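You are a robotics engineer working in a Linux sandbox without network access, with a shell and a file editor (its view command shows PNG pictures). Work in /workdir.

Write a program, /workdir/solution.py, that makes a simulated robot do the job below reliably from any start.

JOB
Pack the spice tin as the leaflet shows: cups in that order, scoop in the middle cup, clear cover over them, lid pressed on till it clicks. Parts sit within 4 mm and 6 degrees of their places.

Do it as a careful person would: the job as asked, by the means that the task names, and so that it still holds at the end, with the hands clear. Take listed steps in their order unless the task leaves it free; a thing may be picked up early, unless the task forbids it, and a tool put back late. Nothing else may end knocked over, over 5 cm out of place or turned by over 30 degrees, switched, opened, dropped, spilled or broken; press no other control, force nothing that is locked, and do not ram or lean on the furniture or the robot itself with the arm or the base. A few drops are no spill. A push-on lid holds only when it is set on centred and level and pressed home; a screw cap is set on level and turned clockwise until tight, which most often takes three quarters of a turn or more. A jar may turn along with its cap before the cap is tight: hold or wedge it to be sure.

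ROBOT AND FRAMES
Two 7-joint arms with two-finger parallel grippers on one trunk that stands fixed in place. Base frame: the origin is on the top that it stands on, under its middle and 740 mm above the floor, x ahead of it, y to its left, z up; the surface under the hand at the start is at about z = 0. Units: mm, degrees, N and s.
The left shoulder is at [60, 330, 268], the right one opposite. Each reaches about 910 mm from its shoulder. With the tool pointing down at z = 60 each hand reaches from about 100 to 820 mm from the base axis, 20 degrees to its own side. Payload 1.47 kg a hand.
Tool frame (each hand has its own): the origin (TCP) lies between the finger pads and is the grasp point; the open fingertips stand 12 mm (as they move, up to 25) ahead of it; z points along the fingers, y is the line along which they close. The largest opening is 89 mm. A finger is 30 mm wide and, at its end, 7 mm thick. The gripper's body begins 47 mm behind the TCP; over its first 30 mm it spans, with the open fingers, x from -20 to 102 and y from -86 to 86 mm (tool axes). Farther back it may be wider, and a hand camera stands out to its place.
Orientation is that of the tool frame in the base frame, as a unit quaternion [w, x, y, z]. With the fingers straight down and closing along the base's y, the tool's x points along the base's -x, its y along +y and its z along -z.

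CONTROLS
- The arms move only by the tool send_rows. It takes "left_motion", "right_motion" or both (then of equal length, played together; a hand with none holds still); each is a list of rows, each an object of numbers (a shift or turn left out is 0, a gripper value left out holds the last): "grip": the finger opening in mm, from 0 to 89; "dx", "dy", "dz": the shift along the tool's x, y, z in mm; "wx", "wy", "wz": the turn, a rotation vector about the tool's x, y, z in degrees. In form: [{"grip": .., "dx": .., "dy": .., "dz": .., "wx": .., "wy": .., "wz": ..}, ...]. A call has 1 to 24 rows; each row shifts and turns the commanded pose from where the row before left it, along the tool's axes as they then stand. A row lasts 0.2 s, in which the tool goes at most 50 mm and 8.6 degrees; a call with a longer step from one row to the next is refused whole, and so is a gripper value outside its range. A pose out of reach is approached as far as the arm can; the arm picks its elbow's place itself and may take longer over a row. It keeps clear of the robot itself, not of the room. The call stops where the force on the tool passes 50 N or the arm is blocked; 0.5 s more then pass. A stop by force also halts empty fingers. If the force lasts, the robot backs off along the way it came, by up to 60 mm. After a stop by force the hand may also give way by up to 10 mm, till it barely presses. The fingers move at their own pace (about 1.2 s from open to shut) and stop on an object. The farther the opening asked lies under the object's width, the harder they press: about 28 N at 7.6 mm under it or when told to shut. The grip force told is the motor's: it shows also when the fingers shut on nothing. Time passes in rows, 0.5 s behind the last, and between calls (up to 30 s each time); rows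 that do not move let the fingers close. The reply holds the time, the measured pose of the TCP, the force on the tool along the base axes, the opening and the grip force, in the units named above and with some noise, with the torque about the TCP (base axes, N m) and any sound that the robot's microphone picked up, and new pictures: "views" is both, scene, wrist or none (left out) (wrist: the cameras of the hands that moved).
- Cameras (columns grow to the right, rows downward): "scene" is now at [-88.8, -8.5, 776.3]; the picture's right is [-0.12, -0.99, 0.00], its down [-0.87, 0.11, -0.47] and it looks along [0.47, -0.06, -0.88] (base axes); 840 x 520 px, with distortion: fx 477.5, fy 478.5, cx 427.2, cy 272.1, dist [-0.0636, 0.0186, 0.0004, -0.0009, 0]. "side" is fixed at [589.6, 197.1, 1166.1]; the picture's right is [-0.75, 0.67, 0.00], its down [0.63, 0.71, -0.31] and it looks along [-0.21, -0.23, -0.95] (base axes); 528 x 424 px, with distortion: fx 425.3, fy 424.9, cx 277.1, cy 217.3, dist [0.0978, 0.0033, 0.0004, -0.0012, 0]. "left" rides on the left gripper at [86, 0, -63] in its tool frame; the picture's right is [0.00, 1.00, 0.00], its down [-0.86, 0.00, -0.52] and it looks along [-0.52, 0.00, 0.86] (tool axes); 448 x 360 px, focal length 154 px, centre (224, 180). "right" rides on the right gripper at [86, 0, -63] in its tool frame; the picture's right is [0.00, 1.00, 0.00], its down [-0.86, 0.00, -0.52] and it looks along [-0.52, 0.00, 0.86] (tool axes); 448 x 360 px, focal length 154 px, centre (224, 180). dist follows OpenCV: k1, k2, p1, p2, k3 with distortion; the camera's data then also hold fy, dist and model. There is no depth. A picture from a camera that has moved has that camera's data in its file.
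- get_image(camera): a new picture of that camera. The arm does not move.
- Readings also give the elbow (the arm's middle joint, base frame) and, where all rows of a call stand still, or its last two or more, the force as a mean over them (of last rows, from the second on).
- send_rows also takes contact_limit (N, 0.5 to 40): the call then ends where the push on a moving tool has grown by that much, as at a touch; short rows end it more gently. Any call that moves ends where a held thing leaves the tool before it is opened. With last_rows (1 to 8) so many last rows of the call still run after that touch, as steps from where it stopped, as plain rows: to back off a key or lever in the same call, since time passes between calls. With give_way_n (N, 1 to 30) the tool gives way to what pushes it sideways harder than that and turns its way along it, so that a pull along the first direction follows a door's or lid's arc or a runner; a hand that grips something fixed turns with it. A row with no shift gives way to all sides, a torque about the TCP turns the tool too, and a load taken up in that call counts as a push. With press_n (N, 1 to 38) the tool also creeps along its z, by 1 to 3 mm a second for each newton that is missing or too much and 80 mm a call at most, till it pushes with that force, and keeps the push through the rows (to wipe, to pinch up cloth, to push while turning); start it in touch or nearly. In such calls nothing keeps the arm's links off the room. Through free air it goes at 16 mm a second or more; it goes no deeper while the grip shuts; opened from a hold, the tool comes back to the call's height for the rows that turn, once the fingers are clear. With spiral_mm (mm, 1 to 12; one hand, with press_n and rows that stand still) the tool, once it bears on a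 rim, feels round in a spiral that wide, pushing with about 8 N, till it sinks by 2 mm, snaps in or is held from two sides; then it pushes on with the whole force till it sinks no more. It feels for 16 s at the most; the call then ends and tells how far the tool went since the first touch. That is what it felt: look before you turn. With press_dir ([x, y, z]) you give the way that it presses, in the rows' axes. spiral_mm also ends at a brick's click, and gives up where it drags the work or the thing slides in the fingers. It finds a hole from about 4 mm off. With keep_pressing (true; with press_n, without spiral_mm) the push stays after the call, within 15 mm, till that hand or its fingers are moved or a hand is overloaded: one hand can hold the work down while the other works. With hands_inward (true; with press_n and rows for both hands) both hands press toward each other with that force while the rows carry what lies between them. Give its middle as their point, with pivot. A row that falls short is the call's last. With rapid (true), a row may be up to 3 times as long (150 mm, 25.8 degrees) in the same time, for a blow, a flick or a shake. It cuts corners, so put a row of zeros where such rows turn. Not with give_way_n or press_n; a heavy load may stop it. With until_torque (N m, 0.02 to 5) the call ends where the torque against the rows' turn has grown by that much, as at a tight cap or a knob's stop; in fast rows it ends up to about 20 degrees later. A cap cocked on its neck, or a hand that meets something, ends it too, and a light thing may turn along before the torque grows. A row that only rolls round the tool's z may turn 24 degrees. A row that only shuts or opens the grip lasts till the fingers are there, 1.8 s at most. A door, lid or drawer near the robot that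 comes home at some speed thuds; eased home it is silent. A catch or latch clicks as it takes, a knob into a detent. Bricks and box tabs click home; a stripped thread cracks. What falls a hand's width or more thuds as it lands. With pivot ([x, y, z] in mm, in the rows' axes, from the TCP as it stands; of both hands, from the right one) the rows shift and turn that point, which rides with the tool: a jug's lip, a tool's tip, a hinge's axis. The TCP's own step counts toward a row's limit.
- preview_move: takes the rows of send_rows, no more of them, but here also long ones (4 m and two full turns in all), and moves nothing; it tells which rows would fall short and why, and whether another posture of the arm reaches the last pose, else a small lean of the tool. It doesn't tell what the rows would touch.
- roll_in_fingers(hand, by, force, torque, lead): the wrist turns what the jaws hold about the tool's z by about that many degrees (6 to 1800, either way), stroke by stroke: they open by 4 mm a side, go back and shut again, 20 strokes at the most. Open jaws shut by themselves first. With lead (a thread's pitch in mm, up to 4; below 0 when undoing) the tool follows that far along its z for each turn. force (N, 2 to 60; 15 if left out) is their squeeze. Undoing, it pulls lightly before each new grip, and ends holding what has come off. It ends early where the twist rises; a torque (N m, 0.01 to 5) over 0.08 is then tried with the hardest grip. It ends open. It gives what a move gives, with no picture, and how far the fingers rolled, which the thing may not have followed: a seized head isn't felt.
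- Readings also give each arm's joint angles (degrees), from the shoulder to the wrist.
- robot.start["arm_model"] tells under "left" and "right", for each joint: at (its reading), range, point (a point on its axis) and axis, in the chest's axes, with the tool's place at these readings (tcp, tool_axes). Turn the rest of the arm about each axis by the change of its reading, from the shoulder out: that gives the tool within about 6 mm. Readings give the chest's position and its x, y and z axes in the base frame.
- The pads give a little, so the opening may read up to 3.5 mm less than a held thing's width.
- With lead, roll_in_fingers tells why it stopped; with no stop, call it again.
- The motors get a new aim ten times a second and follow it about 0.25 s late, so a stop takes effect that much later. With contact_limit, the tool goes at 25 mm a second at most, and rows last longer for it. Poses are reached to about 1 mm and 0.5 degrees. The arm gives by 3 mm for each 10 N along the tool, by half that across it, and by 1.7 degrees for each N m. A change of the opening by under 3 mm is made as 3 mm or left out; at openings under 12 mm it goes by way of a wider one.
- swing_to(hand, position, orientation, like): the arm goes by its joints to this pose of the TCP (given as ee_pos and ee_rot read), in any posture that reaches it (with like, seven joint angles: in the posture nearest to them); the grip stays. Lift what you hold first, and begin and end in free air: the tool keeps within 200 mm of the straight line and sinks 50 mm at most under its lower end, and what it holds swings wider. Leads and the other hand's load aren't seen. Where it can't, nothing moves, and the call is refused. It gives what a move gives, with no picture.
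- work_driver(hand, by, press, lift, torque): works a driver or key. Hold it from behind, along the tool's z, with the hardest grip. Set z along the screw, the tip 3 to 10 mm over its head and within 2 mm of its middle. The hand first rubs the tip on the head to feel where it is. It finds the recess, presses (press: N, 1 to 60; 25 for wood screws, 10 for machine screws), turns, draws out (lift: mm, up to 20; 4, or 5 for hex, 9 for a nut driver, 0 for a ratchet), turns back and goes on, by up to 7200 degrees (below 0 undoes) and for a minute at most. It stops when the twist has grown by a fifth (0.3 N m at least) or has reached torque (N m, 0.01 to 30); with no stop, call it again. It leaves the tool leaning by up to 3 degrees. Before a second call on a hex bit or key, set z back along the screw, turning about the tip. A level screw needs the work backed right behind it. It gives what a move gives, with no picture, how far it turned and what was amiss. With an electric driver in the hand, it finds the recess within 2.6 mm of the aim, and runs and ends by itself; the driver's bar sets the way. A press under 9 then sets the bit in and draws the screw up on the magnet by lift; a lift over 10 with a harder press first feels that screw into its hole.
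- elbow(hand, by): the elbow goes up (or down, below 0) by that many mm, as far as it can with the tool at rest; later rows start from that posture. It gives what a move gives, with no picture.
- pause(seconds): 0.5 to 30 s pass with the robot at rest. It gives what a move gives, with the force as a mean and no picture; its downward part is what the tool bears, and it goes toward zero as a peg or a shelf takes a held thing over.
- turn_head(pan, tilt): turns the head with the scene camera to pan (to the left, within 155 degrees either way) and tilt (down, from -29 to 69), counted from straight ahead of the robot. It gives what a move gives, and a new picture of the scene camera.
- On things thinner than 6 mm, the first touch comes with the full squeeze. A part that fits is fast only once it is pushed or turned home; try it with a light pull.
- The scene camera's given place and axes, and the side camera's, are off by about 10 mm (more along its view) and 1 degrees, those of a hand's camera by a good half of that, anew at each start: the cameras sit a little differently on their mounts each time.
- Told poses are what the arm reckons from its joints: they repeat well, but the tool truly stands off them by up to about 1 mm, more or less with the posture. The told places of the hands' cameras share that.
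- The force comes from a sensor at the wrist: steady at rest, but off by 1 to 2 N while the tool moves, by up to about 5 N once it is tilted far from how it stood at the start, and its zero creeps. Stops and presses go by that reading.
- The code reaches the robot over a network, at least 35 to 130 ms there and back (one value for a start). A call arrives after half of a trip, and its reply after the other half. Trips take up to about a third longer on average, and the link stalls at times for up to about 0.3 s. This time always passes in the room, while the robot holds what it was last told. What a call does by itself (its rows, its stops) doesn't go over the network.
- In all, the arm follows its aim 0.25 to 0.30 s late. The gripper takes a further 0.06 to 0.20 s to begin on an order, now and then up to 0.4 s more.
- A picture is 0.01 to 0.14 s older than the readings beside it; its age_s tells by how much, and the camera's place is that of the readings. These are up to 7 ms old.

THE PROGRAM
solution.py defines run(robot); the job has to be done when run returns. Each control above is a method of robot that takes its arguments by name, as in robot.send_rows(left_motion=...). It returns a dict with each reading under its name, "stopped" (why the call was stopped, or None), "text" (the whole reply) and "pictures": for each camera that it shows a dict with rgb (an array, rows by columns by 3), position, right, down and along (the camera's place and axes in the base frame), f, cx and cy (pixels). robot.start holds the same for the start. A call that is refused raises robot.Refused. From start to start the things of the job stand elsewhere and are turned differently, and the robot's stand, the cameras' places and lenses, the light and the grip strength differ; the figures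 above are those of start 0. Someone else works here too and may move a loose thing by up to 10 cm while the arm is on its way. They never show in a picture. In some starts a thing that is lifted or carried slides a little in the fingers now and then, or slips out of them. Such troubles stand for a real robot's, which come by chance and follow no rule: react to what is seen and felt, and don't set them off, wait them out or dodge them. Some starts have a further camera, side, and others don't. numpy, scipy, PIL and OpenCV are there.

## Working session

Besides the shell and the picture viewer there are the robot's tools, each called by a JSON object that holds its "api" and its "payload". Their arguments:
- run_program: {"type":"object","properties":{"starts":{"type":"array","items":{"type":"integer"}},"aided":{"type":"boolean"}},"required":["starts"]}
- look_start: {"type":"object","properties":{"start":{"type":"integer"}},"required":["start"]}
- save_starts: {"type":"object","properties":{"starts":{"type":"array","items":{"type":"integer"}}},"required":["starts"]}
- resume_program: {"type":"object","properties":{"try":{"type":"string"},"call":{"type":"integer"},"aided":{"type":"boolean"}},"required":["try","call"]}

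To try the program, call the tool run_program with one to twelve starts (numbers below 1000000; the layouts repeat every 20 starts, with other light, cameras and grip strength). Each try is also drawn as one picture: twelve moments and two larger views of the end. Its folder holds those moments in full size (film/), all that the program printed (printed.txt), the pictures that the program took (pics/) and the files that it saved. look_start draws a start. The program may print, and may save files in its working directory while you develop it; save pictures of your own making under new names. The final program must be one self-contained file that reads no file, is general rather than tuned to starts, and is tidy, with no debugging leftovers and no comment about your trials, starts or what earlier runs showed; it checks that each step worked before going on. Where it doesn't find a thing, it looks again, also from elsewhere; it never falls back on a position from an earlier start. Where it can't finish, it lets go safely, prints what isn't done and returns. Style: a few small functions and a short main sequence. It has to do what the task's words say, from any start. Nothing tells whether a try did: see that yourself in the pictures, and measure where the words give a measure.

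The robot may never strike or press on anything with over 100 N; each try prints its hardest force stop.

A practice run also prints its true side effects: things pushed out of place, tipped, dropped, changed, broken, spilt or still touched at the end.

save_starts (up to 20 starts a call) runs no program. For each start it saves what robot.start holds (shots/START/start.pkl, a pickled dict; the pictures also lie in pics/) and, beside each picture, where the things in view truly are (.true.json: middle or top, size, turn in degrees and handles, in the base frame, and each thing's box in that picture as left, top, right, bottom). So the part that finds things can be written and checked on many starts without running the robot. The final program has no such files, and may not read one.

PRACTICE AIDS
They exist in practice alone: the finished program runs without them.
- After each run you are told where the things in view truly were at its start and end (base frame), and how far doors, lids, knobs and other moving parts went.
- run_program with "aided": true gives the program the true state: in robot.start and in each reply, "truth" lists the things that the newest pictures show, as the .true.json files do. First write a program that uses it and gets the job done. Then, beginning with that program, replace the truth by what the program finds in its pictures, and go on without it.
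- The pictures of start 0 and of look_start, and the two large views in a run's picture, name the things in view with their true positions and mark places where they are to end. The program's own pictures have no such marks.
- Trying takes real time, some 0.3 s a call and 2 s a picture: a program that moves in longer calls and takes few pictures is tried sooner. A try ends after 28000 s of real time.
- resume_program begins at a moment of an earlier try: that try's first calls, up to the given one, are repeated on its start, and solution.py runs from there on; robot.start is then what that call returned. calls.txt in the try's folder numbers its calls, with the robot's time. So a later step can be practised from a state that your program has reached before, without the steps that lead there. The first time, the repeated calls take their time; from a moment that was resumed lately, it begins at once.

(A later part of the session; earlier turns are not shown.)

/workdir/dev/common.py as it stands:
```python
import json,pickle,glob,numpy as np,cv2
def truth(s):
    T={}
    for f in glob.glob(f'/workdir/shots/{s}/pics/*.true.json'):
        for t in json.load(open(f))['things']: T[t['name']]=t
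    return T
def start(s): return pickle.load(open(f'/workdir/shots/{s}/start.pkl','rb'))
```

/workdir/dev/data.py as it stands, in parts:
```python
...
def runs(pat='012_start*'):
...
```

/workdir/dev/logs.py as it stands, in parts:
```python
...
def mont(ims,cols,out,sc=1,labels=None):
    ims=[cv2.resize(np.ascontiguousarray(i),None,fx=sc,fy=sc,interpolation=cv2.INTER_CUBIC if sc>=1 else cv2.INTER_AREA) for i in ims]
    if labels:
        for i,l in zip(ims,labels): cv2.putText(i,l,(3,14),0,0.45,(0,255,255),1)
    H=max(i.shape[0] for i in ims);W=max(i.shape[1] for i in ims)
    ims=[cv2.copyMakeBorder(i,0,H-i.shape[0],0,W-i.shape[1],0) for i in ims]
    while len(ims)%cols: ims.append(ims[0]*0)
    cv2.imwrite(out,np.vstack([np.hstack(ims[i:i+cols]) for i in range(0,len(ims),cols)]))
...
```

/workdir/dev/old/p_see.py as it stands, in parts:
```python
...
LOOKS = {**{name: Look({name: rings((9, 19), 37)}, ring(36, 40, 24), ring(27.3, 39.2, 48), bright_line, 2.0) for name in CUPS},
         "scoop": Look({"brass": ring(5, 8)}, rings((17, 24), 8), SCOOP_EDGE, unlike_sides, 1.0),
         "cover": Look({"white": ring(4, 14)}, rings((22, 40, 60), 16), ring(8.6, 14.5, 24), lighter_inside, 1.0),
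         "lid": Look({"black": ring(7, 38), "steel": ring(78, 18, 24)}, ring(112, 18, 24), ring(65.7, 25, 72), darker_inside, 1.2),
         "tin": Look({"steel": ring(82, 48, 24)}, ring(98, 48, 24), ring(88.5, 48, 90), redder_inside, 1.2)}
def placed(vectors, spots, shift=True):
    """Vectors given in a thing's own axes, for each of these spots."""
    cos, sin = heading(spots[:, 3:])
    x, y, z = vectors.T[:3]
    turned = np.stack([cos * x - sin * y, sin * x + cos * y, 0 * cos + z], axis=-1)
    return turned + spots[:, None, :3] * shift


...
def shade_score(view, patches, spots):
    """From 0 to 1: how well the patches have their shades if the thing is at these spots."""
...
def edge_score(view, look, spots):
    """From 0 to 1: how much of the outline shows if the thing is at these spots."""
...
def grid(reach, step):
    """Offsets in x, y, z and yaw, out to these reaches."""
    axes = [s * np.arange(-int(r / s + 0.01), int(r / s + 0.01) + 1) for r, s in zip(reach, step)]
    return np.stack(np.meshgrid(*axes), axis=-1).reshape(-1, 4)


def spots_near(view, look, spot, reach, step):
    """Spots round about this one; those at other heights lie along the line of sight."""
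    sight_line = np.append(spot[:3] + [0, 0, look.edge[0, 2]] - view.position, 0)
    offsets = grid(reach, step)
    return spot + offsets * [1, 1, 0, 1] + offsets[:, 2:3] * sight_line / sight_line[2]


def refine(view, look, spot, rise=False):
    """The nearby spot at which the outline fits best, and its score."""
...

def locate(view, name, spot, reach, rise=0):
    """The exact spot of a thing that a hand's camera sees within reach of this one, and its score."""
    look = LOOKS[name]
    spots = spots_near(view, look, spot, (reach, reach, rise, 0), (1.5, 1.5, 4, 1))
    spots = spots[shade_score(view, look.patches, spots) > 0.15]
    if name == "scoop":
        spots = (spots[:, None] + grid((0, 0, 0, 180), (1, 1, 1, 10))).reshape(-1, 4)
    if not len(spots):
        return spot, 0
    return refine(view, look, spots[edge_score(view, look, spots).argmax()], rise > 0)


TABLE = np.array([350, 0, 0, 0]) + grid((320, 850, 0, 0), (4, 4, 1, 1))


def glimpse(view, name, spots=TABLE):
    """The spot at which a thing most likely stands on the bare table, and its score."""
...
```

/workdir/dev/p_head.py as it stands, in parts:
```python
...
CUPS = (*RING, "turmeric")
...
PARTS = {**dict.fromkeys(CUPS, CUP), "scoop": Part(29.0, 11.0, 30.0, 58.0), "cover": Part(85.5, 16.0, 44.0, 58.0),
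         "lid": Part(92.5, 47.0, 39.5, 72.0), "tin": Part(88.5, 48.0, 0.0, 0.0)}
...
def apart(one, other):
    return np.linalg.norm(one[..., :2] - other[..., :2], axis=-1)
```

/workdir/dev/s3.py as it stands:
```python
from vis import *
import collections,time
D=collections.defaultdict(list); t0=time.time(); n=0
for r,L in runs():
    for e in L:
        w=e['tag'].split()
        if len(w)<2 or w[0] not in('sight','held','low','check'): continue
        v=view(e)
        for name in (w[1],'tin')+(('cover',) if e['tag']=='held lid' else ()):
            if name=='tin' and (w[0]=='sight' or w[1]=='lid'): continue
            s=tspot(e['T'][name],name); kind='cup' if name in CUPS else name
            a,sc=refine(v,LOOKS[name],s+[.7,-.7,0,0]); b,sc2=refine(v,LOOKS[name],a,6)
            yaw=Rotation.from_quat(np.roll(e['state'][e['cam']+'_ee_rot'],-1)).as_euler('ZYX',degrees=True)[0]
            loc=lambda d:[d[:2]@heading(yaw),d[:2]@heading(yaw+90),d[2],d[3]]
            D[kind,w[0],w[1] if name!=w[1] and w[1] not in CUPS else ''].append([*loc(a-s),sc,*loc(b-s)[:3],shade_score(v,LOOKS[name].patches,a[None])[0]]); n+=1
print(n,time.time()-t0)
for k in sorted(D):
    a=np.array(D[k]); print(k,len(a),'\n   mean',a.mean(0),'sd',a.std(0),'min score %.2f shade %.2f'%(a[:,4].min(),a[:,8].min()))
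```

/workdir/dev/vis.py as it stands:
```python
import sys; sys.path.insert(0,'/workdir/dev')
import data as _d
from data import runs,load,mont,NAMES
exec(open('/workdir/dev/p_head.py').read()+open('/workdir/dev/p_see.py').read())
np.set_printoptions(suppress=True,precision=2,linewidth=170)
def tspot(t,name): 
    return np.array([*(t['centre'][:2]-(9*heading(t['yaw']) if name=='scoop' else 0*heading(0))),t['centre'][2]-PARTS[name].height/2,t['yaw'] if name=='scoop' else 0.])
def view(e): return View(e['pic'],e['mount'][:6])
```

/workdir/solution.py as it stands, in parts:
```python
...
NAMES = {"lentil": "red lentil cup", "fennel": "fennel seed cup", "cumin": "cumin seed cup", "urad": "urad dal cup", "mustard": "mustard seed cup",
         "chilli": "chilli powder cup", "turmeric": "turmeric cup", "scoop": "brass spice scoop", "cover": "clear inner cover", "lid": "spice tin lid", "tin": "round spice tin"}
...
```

```bash
cd /workdir/dev; python -c "
from common import *
for s in range(20):
    T=truth(s); t=T['round spice tin']; l=T['leaflet']
    print(s,t['centre'],t['yaw'],l['centre'],l['yaw'],[ (n[:4],v['centre'][:2]) for n,v in T.items() if n in('brass spice scoop','clear inner cover','spice tin lid')])
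print(T['round spice tin'],T['red lentil cup'],T['brass spice scoop'])
print(start(0).keys())
"; cat ../runs/012_start23/printed.txt | head -30; tail -40 ../runs/012_start23/notes.txt | cut -c1-200
```

```text
0 [366.0, -74.0, 24.0] -102.0 [623.0, -41.0, 133.0] -81.0 [('bras', [555.0, -297.0]), ('clea', [483.0, 371.0]), ('spic', [432.0, -475.0])]
1 [374.0, 82.0, 24.0] -78.0 [645.0, 98.0, 133.0] -89.0 [('bras', [269.0, -170.0]), ('clea', [407.0, 606.0]), ('spic', [497.0, -353.0])]
2 [340.0, 200.0, 24.0] -90.0 [655.0, 217.0, 133.0] -91.0 [('bras', [378.0, -23.0]), ('clea', [448.0, 675.0]), ('spic', [376.0, -274.0])]
3 [267.0, 1.0, 24.0] 91.0 [641.0, 54.0, 133.0] -93.0 [('bras', [133.0, -117.0]), ('clea', [450.0, 519.0]), ('spic', [366.0, -328.0])]
4 [215.0, 41.0, 24.0] -92.0 [627.0, 134.0, 133.0] -83.0 [('bras', [379.0, -82.0]), ('clea', [239.0, 496.0]), ('spic', [493.0, -368.0])]
5 [332.0, 115.0, 24.0] -99.0 [648.0, 133.0, 133.0] -90.0 [('bras', [242.0, -162.0]), ('clea', [349.0, 543.0]), ('spic', [292.0, -314.0])]
6 [384.0, 35.0, 24.0] 16.0 [633.0, 116.0, 133.0] -88.0 [('bras', [156.0, -255.0]), ('clea', [494.0, 565.0]), ('spic', [492.0, -286.0])]
7 [332.0, 82.0, 24.0] -85.0 [639.0, 100.0, 133.0] -90.0 [('bras', [250.0, -235.0]), ('clea', [476.0, 504.0]), ('spic', [507.0, -319.0])]
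8 [211.0, 93.0, 24.0] 1.0 [646.0, 80.0, 133.0] -89.0 [('bras', [182.0, -152.0]), ('clea', [521.0, 453.0]), ('spic', [420.0, -326.0])]
9 [340.0, 50.0, 24.0] -90.0 [639.0, 52.0, 133.0] -89.0 [('bras', [414.0, -81.0]), ('clea', [461.0, 408.0]), ('spic', [400.0, -348.0])]
10 [324.0, -58.0, 24.0] -82.0 [573.0, -63.0, 133.0] -93.0 [('bras', [165.0, -316.0]), ('clea', [342.0, 384.0]), ('spic', [407.0, -525.0])]
11 [289.0, 55.0, 24.0] -87.0 [603.0, 76.0, 133.0] -90.0 [('bras', [310.0, -83.0]), ('clea', [377.0, 470.0]), ('spic', [508.0, -295.0])]
12 [339.0, 8.0, 24.0] -86.0 [653.0, -38.0, 133.0] -89.0 [('bras', [248.0, -274.0]), ('clea', [402.0, 518.0]), ('spic', [396.0, -364.0])]
13 [387.0, 59.0, 24.0] 13.0 [646.0, -25.0, 133.0] -88.0 [('bras', [189.0, -170.0]), ('clea', [380.0, 501.0]), ('spic', [352.0, -471.0])]
14 [353.0, -220.0, 24.0] -88.0 [636.0, -121.0, 133.0] -85.0 [('bras', [267.0, -565.0]), ('clea', [197.0, 149.0]), ('spic', [483.0, -641.0])]
15 [243.0, 149.0, 24.0] 6.0 [638.0, 189.0, 133.0] -86.0 [('bras', [250.0, -190.0]), ('clea', [485.0, 630.0]), ('spic', [422.0, -222.0])]
16 [341.0, 0.0, 24.0] -90.0 [585.0, 61.0, 133.0] -86.0 [('bras', [299.0, -300.0]), ('clea', [323.0, 485.0]), ('spic', [321.0, -454.0])]
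17 [340.0, 0.0, 24.0] -90.0 [645.0, 10.0, 133.0] -91.0 [('bras', [465.0, -74.0]), ('clea', [428.0, 372.0]), ('spic', [333.0, -402.0])]
18 [321.0, -21.0, 24.0] -79.0 [639.0, -15.0, 133.0] -89.0 [('bras', [505.0, 48.0]), ('clea', [334.0, 452.0]), ('spic', [371.0, -439.0])]
19 [334.0, 197.0, 24.0] -2.0 [620.0, 242.0, 133.0] -95.0 [('bras', [205.0, -166.0]), ('clea', [443.0, 609.0]), ('spic', [614.0, -117.0])]
{'name': 'round spice tin', 'centre': [334.0, 197.0, 24.0], 'size': [177.0, 177.0, 48.0], 'yaw': -2.0, 'tilt': 0, 'foot_top_z': [0.0, 48.0], 'box': [35, 77, 131, 159]} {'name': 'red lentil cup', 'centre': [409.0, 359.0, 20.0], 'size': [56.0, 55.0, 40.0], 'yaw': -116.0, 'tilt': 0, 'foot_top_z': [0.0, 40.0], 'box': [150, 139, 174, 162]} {'name': 'brass spice scoop', 'centre': [205.0, -166.0, 6.0], 'size': [38.0, 20.0, 11.0], 'yaw': 1.0, 'tilt': 0, 'foot_top_z': [0.0, 11.0]}
dict_keys(['stopped', 'text', 't', 'left_ee_pos', 'left_ee_rot', 'left_ft_force', 'left_torque', 'left_width', 'left_grip_force', 'left_joint angles', 'left_elbow', 'right_ee_pos', 'right_ee_rot', 'right_ft_force', 'right_torque', 'right_width', 'right_grip_force', 'right_joint angles', 'right_elbow', 'chest position', 'chest axes', 'head pan, tilt', 'pictures', 'arm_model'])
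END cpu 2.6
 244.7 #222 follow right [ 252.  -594.7  370.2  -82.8    0. ] miss [-3.4 -0.6  1. ] 0.37 
 245.6 #223 follow right [ 250. -620.  380.  -90.    0.] miss [-3.2  0.   0.9] 0.3 
 245.6 #224 PLAN cover left [450. 519.  30.  60.   0.] [267.   1.  88.  60.   0.]
 248.1 #226 follow left [450. 519. 110.  60.   0.] miss [-0.3 -0.5  0.2] 0.28 
 249.3 #228 follow left [450. 519.  70.  60.   0.] miss [-0.1  0.4  0.2] 0.43 
 252.0 #230 follow left [450. 519.  30.  60.   0.] miss [0.6 0.4 0. ] 0.49 
 253.3 #231 gripped cover 17.6
 254.9 #232 follow left [450. 519.  88.  60.   0.] miss [-0.3 -0.4  0.3] 0.43 
 259.6 #235 follow left [124.1  83.5  88.   60.    0. ] miss [-0.4 -0.6  0.7] 0.23 
 261.7 #238 follow left [267.   1.  88.  60.   0.] miss [ 0.7 -0.3  0.5] 0.2 
 261.7 #239 align cover [  0.3  -0.7 -13.5] [-1.  1.] 0 tilt 0 17.6
 262.7 #240 follow left [266.7   1.7  88.   60.    0. ] miss [0.5 0.6 0.3] 0.28 
 264.1 #241 follow left [266.7   1.7  79.5  60.    0. ] miss [-0.6 -0.4  0.2] 0.28 
 265.6 #242 follow left [266.7   1.7  69.5  60.    0. ] miss [ 1.2 -0.5  4.6] 0.43 stopped in row 5 (left hand): the force on the tool changed by as much as was asked; the commanded pose now lies on t
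 266.6 #243 touched True 44.8
 269.2 #245 follow left [266.4   1.3 110.   59.7  -0.2] miss [ 0.4  0.1 -0.3] 0.14 
 270.7 #247 follow left [251.9 -24.9 125.   59.7   0. ] miss [-0.2  0.2  0.1] 0.3 
 270.7 #248 RESULT cover [-1.  0.] [44.0, 60.0] 41.0 0 [267.   1.]
 271.8 #249 follow left [251.9 -24.9 150.   59.7   0. ] miss [ 0.6  0.2 -0.1] 0.3 
 275.8 #251 follow left [250. 620. 380.  90.   0.] miss [2.9 0.3 0.1] 0.34 
 275.8 #252 PLAN lid right [ 366. -328.   56.  -60.    0.] [267.   1. 128. -60.   0.]
 278.7 #254 follow right [ 366.  -328.   120.8  -60.     0. ] miss [-0.7  1.   0.8] 0.3 
 279.9 #256 follow right [ 366.  -328.    80.8  -60.     0. ] miss [ 0.3 -0.8 -0.7] 0.36 
 282.0 #258 follow right [ 366.  -328.    55.8  -60.     0. ] miss [ 0.5  0.1 -0.2] 0.36 
 283.3 #259 gripped lid 27.6
 285.1 #260 follow right [ 366.  -328.   127.8  -60.     0. ] miss [ 0.1 -0.1  0.2] 0.44 
 288.4 #263 follow right [124.1 -81.5 127.8 -60.    0. ] miss [-1.5  0.1 -0.5] 0.36 
 290.4 #266 follow right [267.    1.  127.8 -60.    0. ] miss [ 1.6 -0.2 -0.3] 0.26 
 290.4 #267 align lid [-0.6  0.2 -8.5] [-1.  0.] 0 tilt 0 27.6
 291.4 #268 follow right [267.6   0.8 127.8 -60.    0. ] miss [-0.6  0.  -0. ] 0.25 
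 295.7 #269 follow right [267.6   0.8  85.5 -60.    0. ] miss [-0.4 -0.2 10.9] 0.26 stopped in row 19 (right hand): the force on the tool changed by as much as was asked; the commanded pose now lies o
 296.7 #270 touched True 41.0
 299.7 #271 EXTRA send_rows {'heard': 'snap'}
 299.7 #271 press 24 38.900000000000006 [-1.4, -0.5, 23.1] 27.6 snap
 300.8 #272 TRUTH moved round spice tin [267.0, 1.0, 24.0] [265.0, -3.0, 24.0] 91.0 92.0
 300.8 #272 back [264.5  -2.8  94.3] [1.8, 4.0, -0.9]
 305.3 #275 follow right [264.5  -2.8 150.  -60.3  -0.1] miss [-1.2 -1.2 -1.7] 0.77 
 306.8 #277 follow right [252.1  27.  150.  -60.3   0. ] miss [0.6 0.1 0. ] 0.16 
 306.8 #278 RESULT lid [0. 0.] [39.0, 86.0] -164.0 0 [267.   1.]
 310.9 #280 follow right [ 250. -620.  380.  -90.    0.] miss [ 0.  -1.  -1.1] 0.2 
```

```bash
cd /workdir; ls pics view runs/012_start23 runs/012_start23/film | head -80
```

```text
pics:

runs/012_start23:
calls.txt
film
film.png
log.pkl
mounts.pkl
notes.txt
pics
printed.txt
solution.py

runs/012_start23/film:
00_0s.png
01_13s.png
02_38s.png
03_59s.png
04_78s.png
05_103s.png
06_123s.png
07_155s.png
08_185s.png
09_221s.png
10_276s.png
11_311s.png

view:
a.png
all.txt
b.png
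l1.png
leaf.png
m0.png
m12.png
m16.png
m4.png
m8.png
```

```bash
cd /workdir/dev; cat > s6.py <<'EOF'
# shade confusion between the cups, in wrist views
from vis import *
import collections,time
D=collections.defaultdict(list)
for r,L in runs('01[2]_*'):
    for e in L:
        w=e['tag'].split()
        if e['cam']=='scene' or w[0] not in('sight','held','low','check','calib'): continue
        if len(w)>1 and w[1] in('cover','lid'): continue
        v=view(e)
        for name in CUPS:
            if NAMES[name] not in e['truth']: continue
            t=e['T'][name]
            if t['tilt']>5: continue
            s=tspot(t,name); a,sc=refine(v,LOOKS[name],s)
            if sc<0.4: continue
            sh=[shade_score(v,LOOKS[n].patches,a[None])[0] for n in CUPS]
            D[name].append(sh+[np.linalg.norm(v.position-a[:3]),r[-2:],e['call']])
for n in CUPS:
    a=np.array([d[:8] for d in D[n]]); i=CUPS.index(n)
    print(n,len(a),'own pct',np.percentile(a[:,i],[0,1,5,50]),'others max',a[:,:7].max(0),'wrong best',[(d[8],d[9],CUPS[np.argmax(d[:7])],round(float(max(d[:7])),2),round(float(d[i]),2),round(d[7])) for d in D[n] if np.argmax(d[:7])!=i][:8])
EOF
python s6.py
```

```text
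Traceback (most recent call last):
  File "/workdir/dev/s6.py", line 8, in <module>
    if e['cam']=='scene' or w[0] not in('sight','held','low','check','calib'): continue
                            ~^^^
IndexError: list index out of range
```

```bash
cd /workdir/dev; sed -i "s/w=e\['tag'\].split()/w=e['tag'].split() or ['']/" s6.py; python s6.py
```

```text
lentil 216 own pct [0.09 0.1  0.31 0.72] others max [0.85 0.   0.17 0.03 0.29 0.02 0.03] wrong best [('23', 210, 'mustard', 0.19, 0.1, 200), ('24', 16, 'mustard', 0.29, 0.09, 279), ('25', 232, 'mustard', 0.24, 0.15, 194), ('27', 174, 'mustard', 0.19, 0.15, 222), ('27', 242, 'mustard', 0.21, 0.14, 204), ('28', 241, 'mustard', 0.24, 0.09, 200), ('29', 222, 'mustard', 0.26, 0.11, 200)]
fennel 212 own pct [0.1  0.12 0.29 0.71] others max [0.   0.82 0.02 0.1  0.37 0.   0.04] wrong best [('23', 210, 'mustard', 0.25, 0.14, 200), ('25', 160, 'mustard', 0.37, 0.1, 256), ('25', 232, 'mustard', 0.27, 0.14, 194), ('27', 242, 'mustard', 0.37, 0.14, 206), ('28', 241, 'mustard', 0.25, 0.12, 200), ('29', 222, 'mustard', 0.24, 0.12, 198)]
cumin 204 own pct [0.17 0.24 0.39 0.7 ] others max [0.01 0.   0.87 0.19 0.29 0.   0.  ] wrong best [('25', 164, 'mustard', 0.26, 0.24, 213), ('27', 220, 'mustard', 0.24, 0.17, 189), ('28', 222, 'mustard', 0.29, 0.23, 183)]
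urad 166 own pct [0.13 0.16 0.44 0.78] others max [0.   0.   0.05 0.95 0.32 0.   0.07] wrong best [('20', 185, 'mustard', 0.32, 0.13, 178), ('25', 164, 'mustard', 0.31, 0.17, 169), ('27', 174, 'mustard', 0.27, 0.16, 180), ('29', 155, 'mustard', 0.19, 0.16, 174)]
mustard 174 own pct [0.2  0.26 0.42 0.75] others max [0.   0.   0.06 0.37 0.92 0.   0.01] wrong best [('25', 223, 'urad', 0.37, 0.2, 428)]
chilli 141 own pct [0.03 0.08 0.3  0.69] others max [0.02 0.   0.16 0.2  0.41 0.87 0.  ] wrong best [('25', 66, 'cumin', 0.13, 0.08, 409), ('25', 140, 'cumin', 0.14, 0.07, 289), ('26', 58, 'cumin', 0.16, 0.09, 336), ('29', 200, 'mustard', 0.41, 0.03, 190)]
turmeric 157 own pct [0.   0.02 0.13 0.59] others max [0.03 0.   0.3  0.14 0.42 0.   0.8 ] wrong best [('20', 158, 'cumin', 0.3, 0.0, 277), ('20', 181, 'cumin', 0.16, 0.05, 418), ('23', 130, 'mustard', 0.42, 0.07, 256), ('25', 223, 'cumin', 0.13, 0.03, 380), ('25', 225, 'cumin', 0.2, 0.0, 366), ('28', 32, 'cumin', 0.15, 0.06, 413), ('28', 193, 'cumin', 0.22, 0.14, 386)]
```

```bash
cd /workdir/dev; python s3.py 2>&1 | tail -50
```

```text
516 85.36433672904968
('cover', 'check', '') 5 
   mean [0.5  0.14 0.   0.   0.78 0.91 0.12 0.95 0.92] sd [0.55 0.85 0.   0.   0.02 0.62 0.87 2.32 0.02] min score 0.75 shade 0.88
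('cover', 'held', '') 5 
   mean [-0.59 -1.32  0.    0.    0.42 -5.54 -1.47 -3.8   0.1 ] sd [1.17 1.73 0.   0.   0.09 9.96 1.98 9.73 0.06] min score 0.27 shade 0.03
('cover', 'held', 'lid') 4 
   mean [ 0.44  0.05  0.    0.    0.74 -1.08  0.05 -2.31  0.84] sd [0.94 0.59 0.   0.   0.02 0.66 0.56 0.48 0.04] min score 0.72 shade 0.79
('cover', 'sight', '') 12 
   mean [1.02 0.81 0.   0.   0.8  3.13 0.82 3.23 0.98] sd [0.59 0.79 0.   0.   0.02 0.82 0.85 1.95 0.01] min score 0.76 shade 0.95
('cup', 'check', '') 49 
   mean [ 0.09  0.25  0.    0.    0.79  0.2   0.24 -0.01  0.76] sd [1.   0.85 0.   0.   0.06 1.02 0.86 0.72 0.05] min score 0.64 shade 0.57
('cup', 'held', '') 49 
   mean [-0.04  0.13  0.    0.    0.67 -0.71  0.26 -0.66  0.63] sd [1.07 0.97 0.   0.   0.11 1.14 1.02 0.93 0.08] min score 0.42 shade 0.35
('cup', 'low', '') 49 
   mean [ 0.06  0.04  0.    0.    0.68 -0.76  0.25 -0.74  0.62] sd [1.13 1.02 0.   0.   0.1  1.5  1.07 1.   0.09] min score 0.41 shade 0.31
('cup', 'sight', '') 129 
   mean [0.36 0.46 0.   0.   0.82 0.5  0.46 0.11 0.72] sd [0.93 0.84 0.   0.   0.05 0.84 0.83 0.64 0.08] min score 0.68 shade 0.47
('lid', 'check', '') 3 
   mean [-0.01  0.54  0.    0.    0.75  0.19  0.58  0.26  0.94] sd [1.21 0.58 0.   0.   0.02 0.95 0.55 0.43 0.  ] min score 0.72 shade 0.93
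('lid', 'held', '') 4 
   mean [ 1.04 -0.05  0.    0.    0.54  0.78  0.25  1.04  0.79] sd [0.81 0.38 0.   0.   0.03 0.78 0.59 1.1  0.01] min score 0.50 shade 0.78
('lid', 'sight', '') 10 
   mean [0.12 0.59 0.   0.   0.7  0.16 0.58 0.16 0.8 ] sd [1.01 0.87 0.   0.   0.07 0.89 0.91 0.74 0.07] min score 0.60 shade 0.71
('scoop', 'check', '') 5 
   mean [ 0.93 -0.51  0.   -2.37  0.69 -1.2  -0.29 -6.08  0.82] sd [0.46 0.9  0.   1.65 0.03 1.62 0.91 4.38 0.03] min score 0.64 shade 0.78
('scoop', 'held', '') 5 
   mean [ 0.14  0.08  0.    1.09  0.75 -4.08  0.36 -4.21  0.51] sd [0.9  1.47 0.   0.64 0.02 2.25 1.06 2.47 0.04] min score 0.73 shade 0.47
('scoop', 'sight', '') 20 
   mean [ 1.74 -0.04  0.    1.11  0.75 -2.28  0.31 -4.67  0.58] sd [1.08 0.89 0.   1.56 0.04 2.94 0.9  4.58 0.12] min score 0.67 shade 0.37
('tin', 'check', '') 49 
   mean [-0.02  0.04  0.    0.    0.56 -0.06  0.05 -0.11  0.53] sd [0.92 0.75 0.   0.   0.03 0.93 0.75 0.29 0.15] min score 0.52 shade 0.16
('tin', 'check', 'cover') 5 
   mean [ 0.3  -0.12  0.    0.    0.55  0.3  -0.12 -0.02  0.44] sd [0.58 0.97 0.   0.   0.02 0.5  1.01 0.27 0.02] min score 0.52 shade 0.42
('tin', 'check', 'scoop') 5 
   mean [ 0.29  0.03  0.    0.    0.55  0.23  0.05 -0.33  0.22] sd [0.37 1.24 0.   0.   0.02 0.32 1.19 0.35 0.01] min score 0.51 shade 0.21
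('tin', 'held', '') 49 
   mean [ 0.08 -0.03  0.    0.    0.39  0.17 -0.05 -0.2   0.47] sd [0.98 0.9  0.   0.   0.04 1.09 0.91 0.67 0.14] min score 0.33 shade 0.17
('tin', 'held', 'cover') 5 
   mean [ 0.82 -0.09  0.    0.    0.41  0.8  -0.15 -0.06  0.35] sd [0.55 1.11 0.   0.   0.01 0.52 1.06 0.45 0.02] min score 0.39 shade 0.33
('tin', 'held', 'scoop') 5 
   mean [ 0.55 -0.1   0.    0.    0.48  0.48 -0.12 -0.35  0.13] sd [0.39 1.42 0.   0.   0.03 0.37 1.37 0.45 0.02] min score 0.43 shade 0.12
('tin', 'low', '') 49 
   mean [ 0.16 -0.06  0.    0.    0.37 -0.19 -0.02 -0.43  0.4 ] sd [1.17 0.95 0.   0.   0.06 1.27 0.94 0.55 0.14] min score 0.25 shade 0.10
```

```bash
cd /workdir/dev; python - <<'EOF'
import re
s=open('p_see.py').read()
a=s.index('def locate(view'); b=s.index('TABLE = ')
s=s[:a]+'''def locate(view, name, spot, reach, rise=0):
    """The exact spot of a thing that a hand's camera sees within reach of this one, or None."""
    look = LOOKS[name]
    spots = spots_near(view, look, spot, (reach, reach, rise, 0), (1.5, 1.5, 4, 1))
    shades = shade_score(view, look.patches, spots) if name != "tin" else np.ones(len(spots))
    spots, shades = spots[shades > 0.25], shades[shades > 0.25]
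    if not len(spots):
        return None
    turns = grid((0, 0, 0, 180 * (name == "scoop")), (1, 1, 1, 10))
    spots = (spots[:, None] + turns).reshape(-1, 4)
    scores = edge_score(view, look, spots) * np.sqrt(shades).repeat(len(turns))
    spot, score = refine(view, look, spots[scores.argmax()], rise > 0)
    return spot if score > look.enough else None


'''+s[b:]
open('p_see.py','w').write(s)
EOF
cat > s7.py <<'EOF'
# wide locate: present and absent
from vis import *
import collections,time,sys
rng=np.random.default_rng(0)
D=collections.defaultdict(list); T=collections.defaultdict(list)
_ref=refine
last=[0]
def refine(*a,**k):
    r=_ref(*a,**k); last[0]=r[1]; return r
for r,L in runs(sys.argv[1]):
    for e in L:
        w=e['tag'].split() or ['']
        if e['cam']=='scene' or w[0] not in('sight','check') or e['state'][e['cam']+'_ee_pos'][2]<100: continue
        v=view(e); p=np.array(e['state'][e['cam']+'_ee_pos'])
        for name in {w[1],*rng.choice(list(PARTS),2)}:
            g=np.array([*(p[:2]+rng.uniform(-1,1,2)*(70 if name==w[1] else 20)),20*(name!='tin'),0]); s=tspot(e['T'][name],name); t0=time.time(); last[0]=0
            a=locate(v,name,g,110,24*(name!='tin')); T[name].append(time.time()-t0)
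            kind='cup' if name in CUPS else name
            if a is None: D[kind,'none','target' if name==w[1] else 'other'].append((round(float(last[0]),2),r[-2:],e['call'],str(name)))
            elif apart(a,s)<10: D[kind,'ok',''].append((round(float(last[0]),2),r[-2:],e['call'],np.round(a-s,1)))
            else: D[kind,'WRONG',''].append((round(float(last[0]),2),r[-2:],e['call'],str(name),np.round(a),np.round(s)))
for k in sorted(D):
    d=sorted(D[k],key=lambda x:x[0]); print(k,len(d),d[:3] if k[1]=='ok' else d[::-1][:6])
print({str(k):round(float(np.max(v)),2) for k,v in T.items()})
EOF
(python s7.py '012_start2[0-4]' > /tmp/a.txt &  python s7.py '012_start2[5-9]' > /tmp/b.txt; wait); cat /tmp/a.txt /tmp/b.txt
```

```text
(np.str_('cover'), 'none', 'other') 9 [(0.0, '24', 49, 'cover'), (0.0, '23', 151, 'cover'), (0.0, '23', 126, 'cover'), (0.0, '23', 109, 'cover'), (0.0, '21', 45, 'cover'), (0.0, '20', 173, 'cover')]
('cover', 'ok', '') 2 [(0.0, '23', 227, array([0.7, 3.8, 4.6, 0. ])), (0.0, '23', 248, array([-0.6,  0.5, -1.6,  0. ]))]
('cup', 'WRONG', '') 1 [(0.0, '20', 228, 'urad', array([ 195., -225.,   45.,    0.]), array([337., -25.,   4.,   0.]))]
('cup', 'none', 'other') 30 [(0.0, '24', 49, 'chilli'), (0.0, '23', 278, 'lentil'), (0.0, '23', 255, 'urad'), (0.0, '23', 248, 'mustard'), (0.0, '23', 227, 'lentil'), (0.0, '23', 201, 'turmeric')]
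('cup', 'none', 'target') 1 [(0.0, '20', 63, 'lentil')]
('cup', 'ok', '') 46 [(0.0, '20', 45, array([ 1.2,  0.1, -0.8,  0. ])), (0.0, '20', 67, array([1.2, 0.9, 0. , 0. ])), (0.0, '20', 80, array([ 0.9,  0.8, -0.6,  0. ]))]
(np.str_('lid'), 'WRONG', '') 2 [(0.0, '23', 63, 'lid', array([274., -11.,  26.,   0.]), array([ 366., -328.,    0.,    0.])), (0.0, '20', 211, 'lid', array([359., -70.,  50.,   0.]), array([ 432., -475.,    0.,    0.]))]
(np.str_('lid'), 'none', 'other') 6 [(0.0, '21', 62, 'lid'), (0.0, '21', 58, 'lid'), (0.0, '20', 194, 'lid'), (0.0, '20', 173, 'lid'), (0.0, '20', 156, 'lid'), (0.0, '20', 45, 'lid')]
('lid', 'ok', '') 2 [(0.0, '23', 255, array([ 0.2,  0.2, -0.4,  0. ])), (0.0, '23', 278, array([0. , 0.8, 0.8, 0. ]))]
(np.str_('scoop'), 'WRONG', '') 4 [(0.0, '23', 105, 'scoop', array([266., -61.,   5.,  76.]), array([ 137., -125.,    0.,  118.])), (0.0, '20', 232, 'scoop', array([ 202., -210.,   27.,   78.]), array([ 563., -293.,    0., -157.])), (0.0, '20', 215, 'scoop', array([ 140., -234.,    5.,   61.]), array([ 563., -293.,    0., -157.])), (0.0, '20', 125, 'scoop', array([ 373., -122.,   21., -112.]), array([ 563., -293.,    0., -157.]))]
(np.str_('scoop'), 'none', 'other') 4 [(0.0, '20', 132, 'scoop'), (0.0, '20', 108, 'scoop'), (0.0, '20', 101, 'scoop'), (0.0, '20', 45, 'scoop')]
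('scoop', 'ok', '') 2 [(0.0, '23', 201, array([-0.6, -0.4, -0.8, -2. ])), (0.0, '23', 219, array([-1. , -1.8, -9.3,  2.1]))]
(np.str_('tin'), 'none', 'other') 6 [(0.0, '23', 227, 'tin'), (0.0, '23', 130, 'tin'), (0.0, '23', 88, 'tin'), (0.0, '23', 67, 'tin'), (0.0, '20', 169, 'tin'), (0.0, '20', 84, 'tin')]
(np.str_('tin'), 'ok', '') 7 [(0.0, '20', 63, array([0.9, 0.9, 0. , 0. ])), (0.0, '20', 190, array([0.5, 1.6, 0. , 0. ])), (0.0, '23', 126, array([-0.7,  0.5,  0. ,  0. ]))]
{'scoop': 5.07, 'lid': 2.49, 'lentil': 0.43, 'tin': 0.32, 'cover': 0.57, 'fennel': 0.38, 'chilli': 0.46, 'mustard': 0.57, 'turmeric': 0.56, 'cumin': 0.39, 'urad': 1.15}
(np.str_('cover'), 'WRONG', '') 1 [(0.0, '27', 208, 'cover', array([427.,  40.,  50.,   0.]), array([476., 504.,   0.,   0.]))]
(np.str_('cover'), 'none', 'other') 17 [(0.0, '29', 167, 'cover'), (0.0, '29', 136, 'cover'), (0.0, '29', 74, 'cover'), (0.0, '28', 202, 'cover'), (0.0, '28', 62, 'cover'), (0.0, '28', 58, 'cover')]
('cover', 'ok', '') 9 [(0.0, '25', 249, array([0.7, 2.4, 2.7, 0. ])), (0.0, '25', 270, array([1.7, 0.8, 1.5, 0. ])), (0.0, '27', 259, array([1.7, 3.4, 6.6, 0. ]))]
('cup', 'WRONG', '') 6 [(0.0, '29', 290, 'mustard', array([338.,  49.,   2.,   0.]), array([367.,  98.,   4.,   0.])), (0.0, '28', 58, 'urad', array([212., 418.,  44.,   0.]), array([487., 299.,   0.,   0.])), (0.0, '27', 311, 'mustard', array([331.,  80.,   2.,   0.]), array([358., 130.,   4.,   0.])), (0.0, '26', 283, 'urad', array([ 166., -253.,   46.,    0.]), array([356.,  85.,   4.,   0.])), (0.0, '26', 270, 'urad', array([ 164., -253.,   44.,    0.]), array([356.,  85.,   4.,   0.])), (0.0, '26', 80, 'mustard', array([244.,  64.,  11.,   0.]), array([230.,  66.,   0.,   0.]))]
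('cup', 'none', 'other') 80 [(0.0, '29', 239, 'urad'), (0.0, '29', 213, 'urad'), (0.0, '29', 188, 'urad'), (0.0, '29', 167, 'fennel'), (0.0, '29', 143, 'cumin'), (0.0, '29', 119, 'turmeric')]
('cup', 'none', 'target') 3 [(0.0, '29', 67, 'lentil'), (0.0, '28', 80, 'lentil'), (0.0, '27', 179, 'mustard')]
('cup', 'ok', '') 103 [(0.0, '25', 49, array([-0. ,  0.7, -0.2,  0. ])), (0.0, '25', 58, array([ 0.7, -0.3,  0.3,  0. ])), (0.0, '25', 76, array([ 0.8, -0.5, -0. ,  0. ]))]
(np.str_('lid'), 'WRONG', '') 2 [(0.0, '28', 164, 'lid', array([201.,  84.,  50.,   0.]), array([ 420., -326.,    0.,    0.])), (0.0, '25', 169, 'lid', array([333., 128.,  44.,   0.]), array([ 292., -314.,    0.,    0.]))]
(np.str_('lid'), 'none', 'other') 16 [(0.0, '29', 260, 'lid'), (0.0, '29', 188, 'lid'), (0.0, '28', 185, 'lid'), (0.0, '28', 105, 'lid'), (0.0, '28', 84, 'lid'), (0.0, '27', 259, 'lid')]
('lid', 'ok', '') 6 [(0.0, '25', 277, array([ 1. , -0.8,  0.3,  0. ])), (0.0, '27', 287, array([ 1.5, -0.4, -0.8,  0. ])), (0.0, '27', 311, array([ 1.9, -0.7, -0.3,  0. ]))]
(np.str_('scoop'), 'WRONG', '') 12 [(0.0, '29', 231, 'scoop', array([324.,  48.,  48.,  99.]), array([339.,  60.,  30., -90.])), (0.0, '28', 227, 'scoop', array([ 227.,   77.,   43., -126.]), array([ 174., -148.,    0.,  -25.])), (0.0, '28', 80, 'scoop', array([218.,  29.,  -5.,  99.]), array([ 174., -148.,    0.,  -25.])), (0.0, '27', 251, 'scoop', array([319.,  78.,  47.,  99.]), array([332.,  91.,  30., -90.])), (0.0, '27', 179, 'scoop', array([339.,  12.,   1.,  85.]), array([ 249., -226.,    0.,  -84.])), (0.0, '27', 132, 'scoop', array([341.,  25.,  20., -50.]), array([ 249., -226.,    0.,  -84.]))]
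(np.str_('scoop'), 'none', 'other') 3 [(0.0, '29', 267, 'scoop'), (0.0, '29', 95, 'scoop'), (0.0, '26', 132, 'scoop')]
('scoop', 'ok', '') 15 [(0.0, '25', 223, array([ 1.6,  0.7, -1.1,  2.1])), (0.0, '25', 241, array([  1.7,  -2.9, -10.3,   0.6])), (0.0, '26', 231, array([-2.7, -1.5, -6.3,  2.7]))]
(np.str_('tin'), 'none', 'other') 12 [(0.0, '29', 239, 'tin'), (0.0, '29', 74, 'tin'), (0.0, '28', 258, 'tin'), (0.0, '28', 181, 'tin'), (0.0, '28', 105, 'tin'), (0.0, '27', 233, 'tin')]
(np.str_('tin'), 'ok', '') 13 [(0.0, '25', 97, array([ 1.1, -0.2,  0. ,  0. ])), (0.0, '25', 194, array([1.4, 0.2, 0. , 0. ])), (0.0, '26', 125, array([0.4, 0.8, 0. , 0. ]))]
{'lid': 2.64, 'scoop': 5.05, 'lentil': 0.52, 'tin': 0.49, 'cover': 0.53, 'mustard': 0.7, 'chilli': 0.5, 'fennel': 0.49, 'turmeric': 0.5, 'cumin': 0.56, 'urad': 1.09}
```

```bash
cd /workdir/dev; cat > s7.py <<'EOF'
# wide locate: present and absent
import vis
from vis import *
import collections,time,sys
rng=np.random.default_rng(0)
D=collections.defaultdict(list); T=collections.defaultdict(list)
_ref=vis.refine
last=[0]
def refine(*a,**k):
    r=_ref(*a,**k); last[0]=r[1]; return r
vis.refine=refine
ims=[];lab=[]
def px(v,P):
    q=(P-v.position)@v.axes; return q[:,:2]/q[:,2:]*v.picture['f']+[v.picture['cx'],v.picture['cy']]
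for r,L in runs(sys.argv[1]):
    for e in L:
        w=e['tag'].split() or ['']
        if e['cam']=='scene' or w[0] not in('sight','check') or e['state'][e['cam']+'_ee_pos'][2]<100: continue
        v=view(e); p=np.array(e['state'][e['cam']+'_ee_pos'])
        for name in sorted({w[1],*map(str,rng.choice(list(PARTS),2))}):
            if w[1] in('cover','lid') and name in CUPS: continue
            g=np.array([*(p[:2]+rng.uniform(-1,1,2)*(70 if name==w[1] else 20)),20*(name!='tin'),0]); s=tspot(e['T'][name],name); t0=time.time(); last[0]=0
            a=locate(v,name,g,110,24*(name!='tin')); T[name].append(time.time()-t0)
            kind='cup' if name in CUPS else name
            sh=0 if a is None else round(float(shade_score(v,LOOKS[name].patches,a[None])[0]),2)
            if a is None: D[kind,'none','target' if name==w[1] else 'other'].append((round(float(last[0]),2),r[-2:],e['call'],name))
            elif apart(a,s)<10: D[kind,'ok',w[0]*(name==w[1])].append((round(float(last[0]),2),sh,r[-2:],e['call']))
            else:
                D[kind,'WRONG',''].append((round(float(last[0]),2),sh,r[-2:],e['call'],name))
                im=np.ascontiguousarray(e['pic']['rgb'][:,:,::-1]); U=px(v,placed(LOOKS[name].edge,a[None])[0])
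                for u in U: cv2.circle(im,(int(u[0]),int(u[1])),1,(255,0,255),-1)
                c=U.mean(0).astype(int); im=cv2.copyMakeBorder(im,200,200,200,200,0); k=100 if name=='lid' else 50
                ims.append(cv2.resize(im[c[1]+200-k:c[1]+200+k,c[0]+200-k:c[0]+200+k],(200,200))); lab.append('%s %.2f %.2f'%(name,last[0],sh))
for k in sorted(D):
    d=sorted(D[k],key=lambda x:x[0]); print(k,len(d),d[:5] if k[1]=='ok' else d[::-1][:7])
print({str(k):round(float(np.max(v)),2) for k,v in T.items()})
if ims: mont(ims,6,sys.argv[2],1,lab)
EOF
(python s7.py '012_start2[0-4]' ../view/a.png > /tmp/a.txt &  python s7.py '012_start2[5-9]' ../view/b.png > /tmp/b.txt; wait); cat /tmp/a.txt /tmp/b.txt
```

```text
('cover', 'none', 'other') 9 [(0.53, '20', 173, 'cover'), (0.48, '21', 45, 'cover'), (0.48, '20', 67, 'cover'), (0.42, '23', 126, 'cover'), (0.4, '23', 151, 'cover'), (0.4, '23', 109, 'cover'), (0.39, '23', 278, 'cover')]
('cover', 'ok', 'check') 1 [(0.77, 0.95, '23', 248)]
('cover', 'ok', 'sight') 1 [(0.8, 0.99, '23', 227)]
('cup', 'WRONG', '') 1 [(0.46, 0.58, '20', 228, 'urad')]
('cup', 'none', 'other') 26 [(0.34, '23', 201, 'turmeric'), (0.27, '20', 232, 'urad'), (0.24, '23', 201, 'mustard'), (0.22, '23', 84, 'urad'), (0.19, '20', 108, 'turmeric'), (0.13, '20', 80, 'mustard'), (0.11, '21', 62, 'mustard')]
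('cup', 'none', 'target') 1 [(0.28, '23', 63, 'lentil')]
('cup', 'ok', '') 7 [(0.59, 0.74, '23', 67), (0.76, 0.79, '20', 149), (0.76, 0.85, '23', 147), (0.77, 0.78, '23', 105), (0.78, 0.77, '23', 189)]
('cup', 'ok', 'check') 13 [(0.64, 0.76, '20', 149), (0.73, 0.77, '20', 101), (0.74, 0.76, '20', 63), (0.74, 0.83, '23', 126), (0.78, 0.8, '23', 168)]
('cup', 'ok', 'sight') 24 [(0.69, 0.8, '20', 132), (0.74, 0.73, '20', 67), (0.74, 0.61, '21', 45), (0.74, 0.81, '23', 109), (0.75, 0.78, '20', 45)]
('lid', 'WRONG', '') 2 [(0.42, 0.52, '23', 63, 'lid'), (0.4, 0.2, '20', 211, 'lid')]
('lid', 'none', 'other') 6 [(0.28, '20', 45, 'lid'), (0.18, '21', 58, 'lid'), (0.16, '20', 173, 'lid'), (0.15, '21', 62, 'lid'), (0.15, '20', 156, 'lid'), (0.14, '20', 194, 'lid')]
('lid', 'ok', 'check') 1 [(0.73, 0.95, '23', 278)]
('lid', 'ok', 'sight') 1 [(0.76, 0.86, '23', 255)]
('scoop', 'WRONG', '') 5 [(0.68, 0.22, '20', 125, 'scoop'), (0.67, 0.19, '23', 105, 'scoop'), (0.63, 0.91, '20', 215, 'scoop'), (0.62, 0.76, '20', 232, 'scoop'), (0.58, 0.21, '20', 101, 'scoop')]
('scoop', 'none', 'other') 4 [(0.49, '20', 108, 'scoop'), (0.0, '23', 255, 'scoop'), (0.0, '20', 132, 'scoop'), (0.0, '20', 45, 'scoop')]
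('scoop', 'ok', 'check') 1 [(0.71, 0.84, '23', 219)]
('scoop', 'ok', 'sight') 1 [(0.81, 0.69, '23', 201)]
('tin', 'none', 'other') 7 [(0.12, '24', 49, 'tin'), (0.08, '23', 227, 'tin'), (0.08, '23', 130, 'tin'), (0.08, '20', 169, 'tin'), (0.08, '20', 84, 'tin'), (0.07, '23', 88, 'tin'), (0.07, '23', 67, 'tin')]
('tin', 'ok', '') 7 [(0.54, 0.58, '23', 126), (0.55, 0.75, '20', 63), (0.56, 0.5, '20', 190), (0.56, 0.21, '23', 219), (0.57, 0.58, '23', 147)]
{'lentil': 0.56, 'lid': 2.98, 'scoop': 5.22, 'cover': 0.79, 'tin': 0.35, 'fennel': 0.55, 'chilli': 0.49, 'mustard': 0.56, 'turmeric': 0.54, 'cumin': 0.49, 'urad': 1.23}
('cover', 'WRONG', '') 1 [(0.69, 0.53, '27', 208, 'cover')]
('cover', 'none', 'other') 20 [(0.57, '26', 62, 'cover'), (0.55, '29', 267, 'cover'), (0.55, '27', 287, 'cover'), (0.54, '29', 213, 'cover'), (0.53, '27', 187, 'cover'), (0.49, '28', 122, 'cover'), (0.49, '27', 145, 'cover')]
('cover', 'ok', 'check') 4 [(0.76, 0.92, '27', 280), (0.79, 0.92, '29', 260), (0.8, 0.93, '25', 270), (0.81, 0.88, '28', 297)]
('cover', 'ok', 'sight') 5 [(0.78, 0.99, '27', 259), (0.81, 0.99, '29', 239), (0.83, 0.95, '25', 249), (0.84, 0.99, '28', 258), (0.84, 0.99, '28', 276)]
('cup', 'none', 'other') 68 [(0.38, '26', 45, 'urad'), (0.37, '27', 158, 'urad'), (0.35, '28', 168, 'urad'), (0.31, '28', 202, 'cumin'), (0.31, '27', 115, 'fennel'), (0.24, '26', 101, 'mustard'), (0.24, '25', 198, 'urad')]
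('cup', 'none', 'target') 3 [(0.29, '29', 67, 'lentil'), (0.26, '29', 160, 'mustard'), (0.23, '25', 49, 'lentil')]
('cup', 'ok', '') 27 [(0.45, 0.54, '29', 213), (0.72, 0.79, '27', 84), (0.76, 0.83, '26', 181), (0.78, 0.76, '29', 184), (0.8, 0.7, '26', 164)]
('cup', 'ok', 'check') 33 [(0.64, 0.82, '27', 132), (0.64, 0.81, '29', 136), (0.69, 0.78, '27', 204), (0.73, 0.79, '27', 63), (0.73, 0.81, '28', 143)]
('cup', 'ok', 'sight') 44 [(0.69, 0.49, '28', 58), (0.71, 0.82, '25', 128), (0.74, 0.81, '27', 115), (0.75, 0.67, '27', 208), (0.76, 0.76, '25', 198)]
('lid', 'WRONG', '') 5 [(0.5, 0.48, '26', 80, 'lid'), (0.48, 0.26, '25', 169, 'lid'), (0.47, 0.29, '27', 108, 'lid'), (0.42, 0.33, '27', 225, 'lid'), (0.41, 0.33, '29', 136, 'lid')]
('lid', 'none', 'other') 13 [(0.39, '28', 202, 'lid'), (0.37, '25', 215, 'lid'), (0.23, '28', 297, 'lid'), (0.2, '28', 62, 'lid'), (0.19, '26', 283, 'lid'), (0.17, '28', 45, 'lid'), (0.15, '29', 143, 'lid')]
('lid', 'ok', 'check') 2 [(0.77, 0.94, '27', 311), (0.77, 0.94, '29', 290)]
('lid', 'ok', 'sight') 4 [(0.75, 0.84, '27', 287), (0.75, 0.84, '28', 304), (0.76, 0.87, '29', 267), (0.8, 0.91, '25', 277)]
('scoop', 'WRONG', '') 15 [(0.72, 0.87, '27', 251, 'scoop'), (0.69, 0.63, '29', 231, 'scoop'), (0.68, 0.56, '27', 162, 'scoop'), (0.65, 0.75, '29', 205, 'scoop'), (0.65, 0.6, '26', 210, 'scoop'), (0.64, 0.87, '26', 164, 'scoop'), (0.64, 0.17, '25', 121, 'scoop')]
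('scoop', 'none', 'other') 6 [(0.43, '27', 204, 'scoop'), (0.0, '28', 168, 'scoop'), (0.0, '28', 105, 'scoop'), (0.0, '28', 84, 'scoop'), (0.0, '27', 311, 'scoop'), (0.0, '27', 259, 'scoop')]
('scoop', 'ok', 'check') 2 [(0.71, 0.81, '25', 241), (0.76, 0.86, '28', 250)]
('scoop', 'ok', 'sight') 9 [(0.68, 0.73, '27', 233), (0.71, 0.77, '28', 232), (0.71, 0.78, '29', 213), (0.76, 0.56, '26', 257), (0.77, 0.58, '26', 231)]
('tin', 'none', 'other') 13 [(0.11, '28', 304, 'tin'), (0.11, '27', 208, 'tin'), (0.11, '27', 115, 'tin'), (0.09, '29', 167, 'tin'), (0.09, '28', 62, 'tin'), (0.09, '28', 58, 'tin'), (0.08, '29', 119, 'tin')]
('tin', 'ok', '') 7 [(0.52, 0.56, '26', 125), (0.52, 0.58, '29', 112), (0.53, 0.2, '26', 227), (0.53, 0.59, '27', 84), (0.58, 0.52, '27', 204)]
{'lentil': 0.48, 'lid': 2.7, 'scoop': 4.8, 'cover': 0.56, 'tin': 0.36, 'chilli': 0.48, 'fennel': 0.53, 'mustard': 0.54, 'cumin': 0.47, 'turmeric': 0.45, 'urad': 1.27}
```

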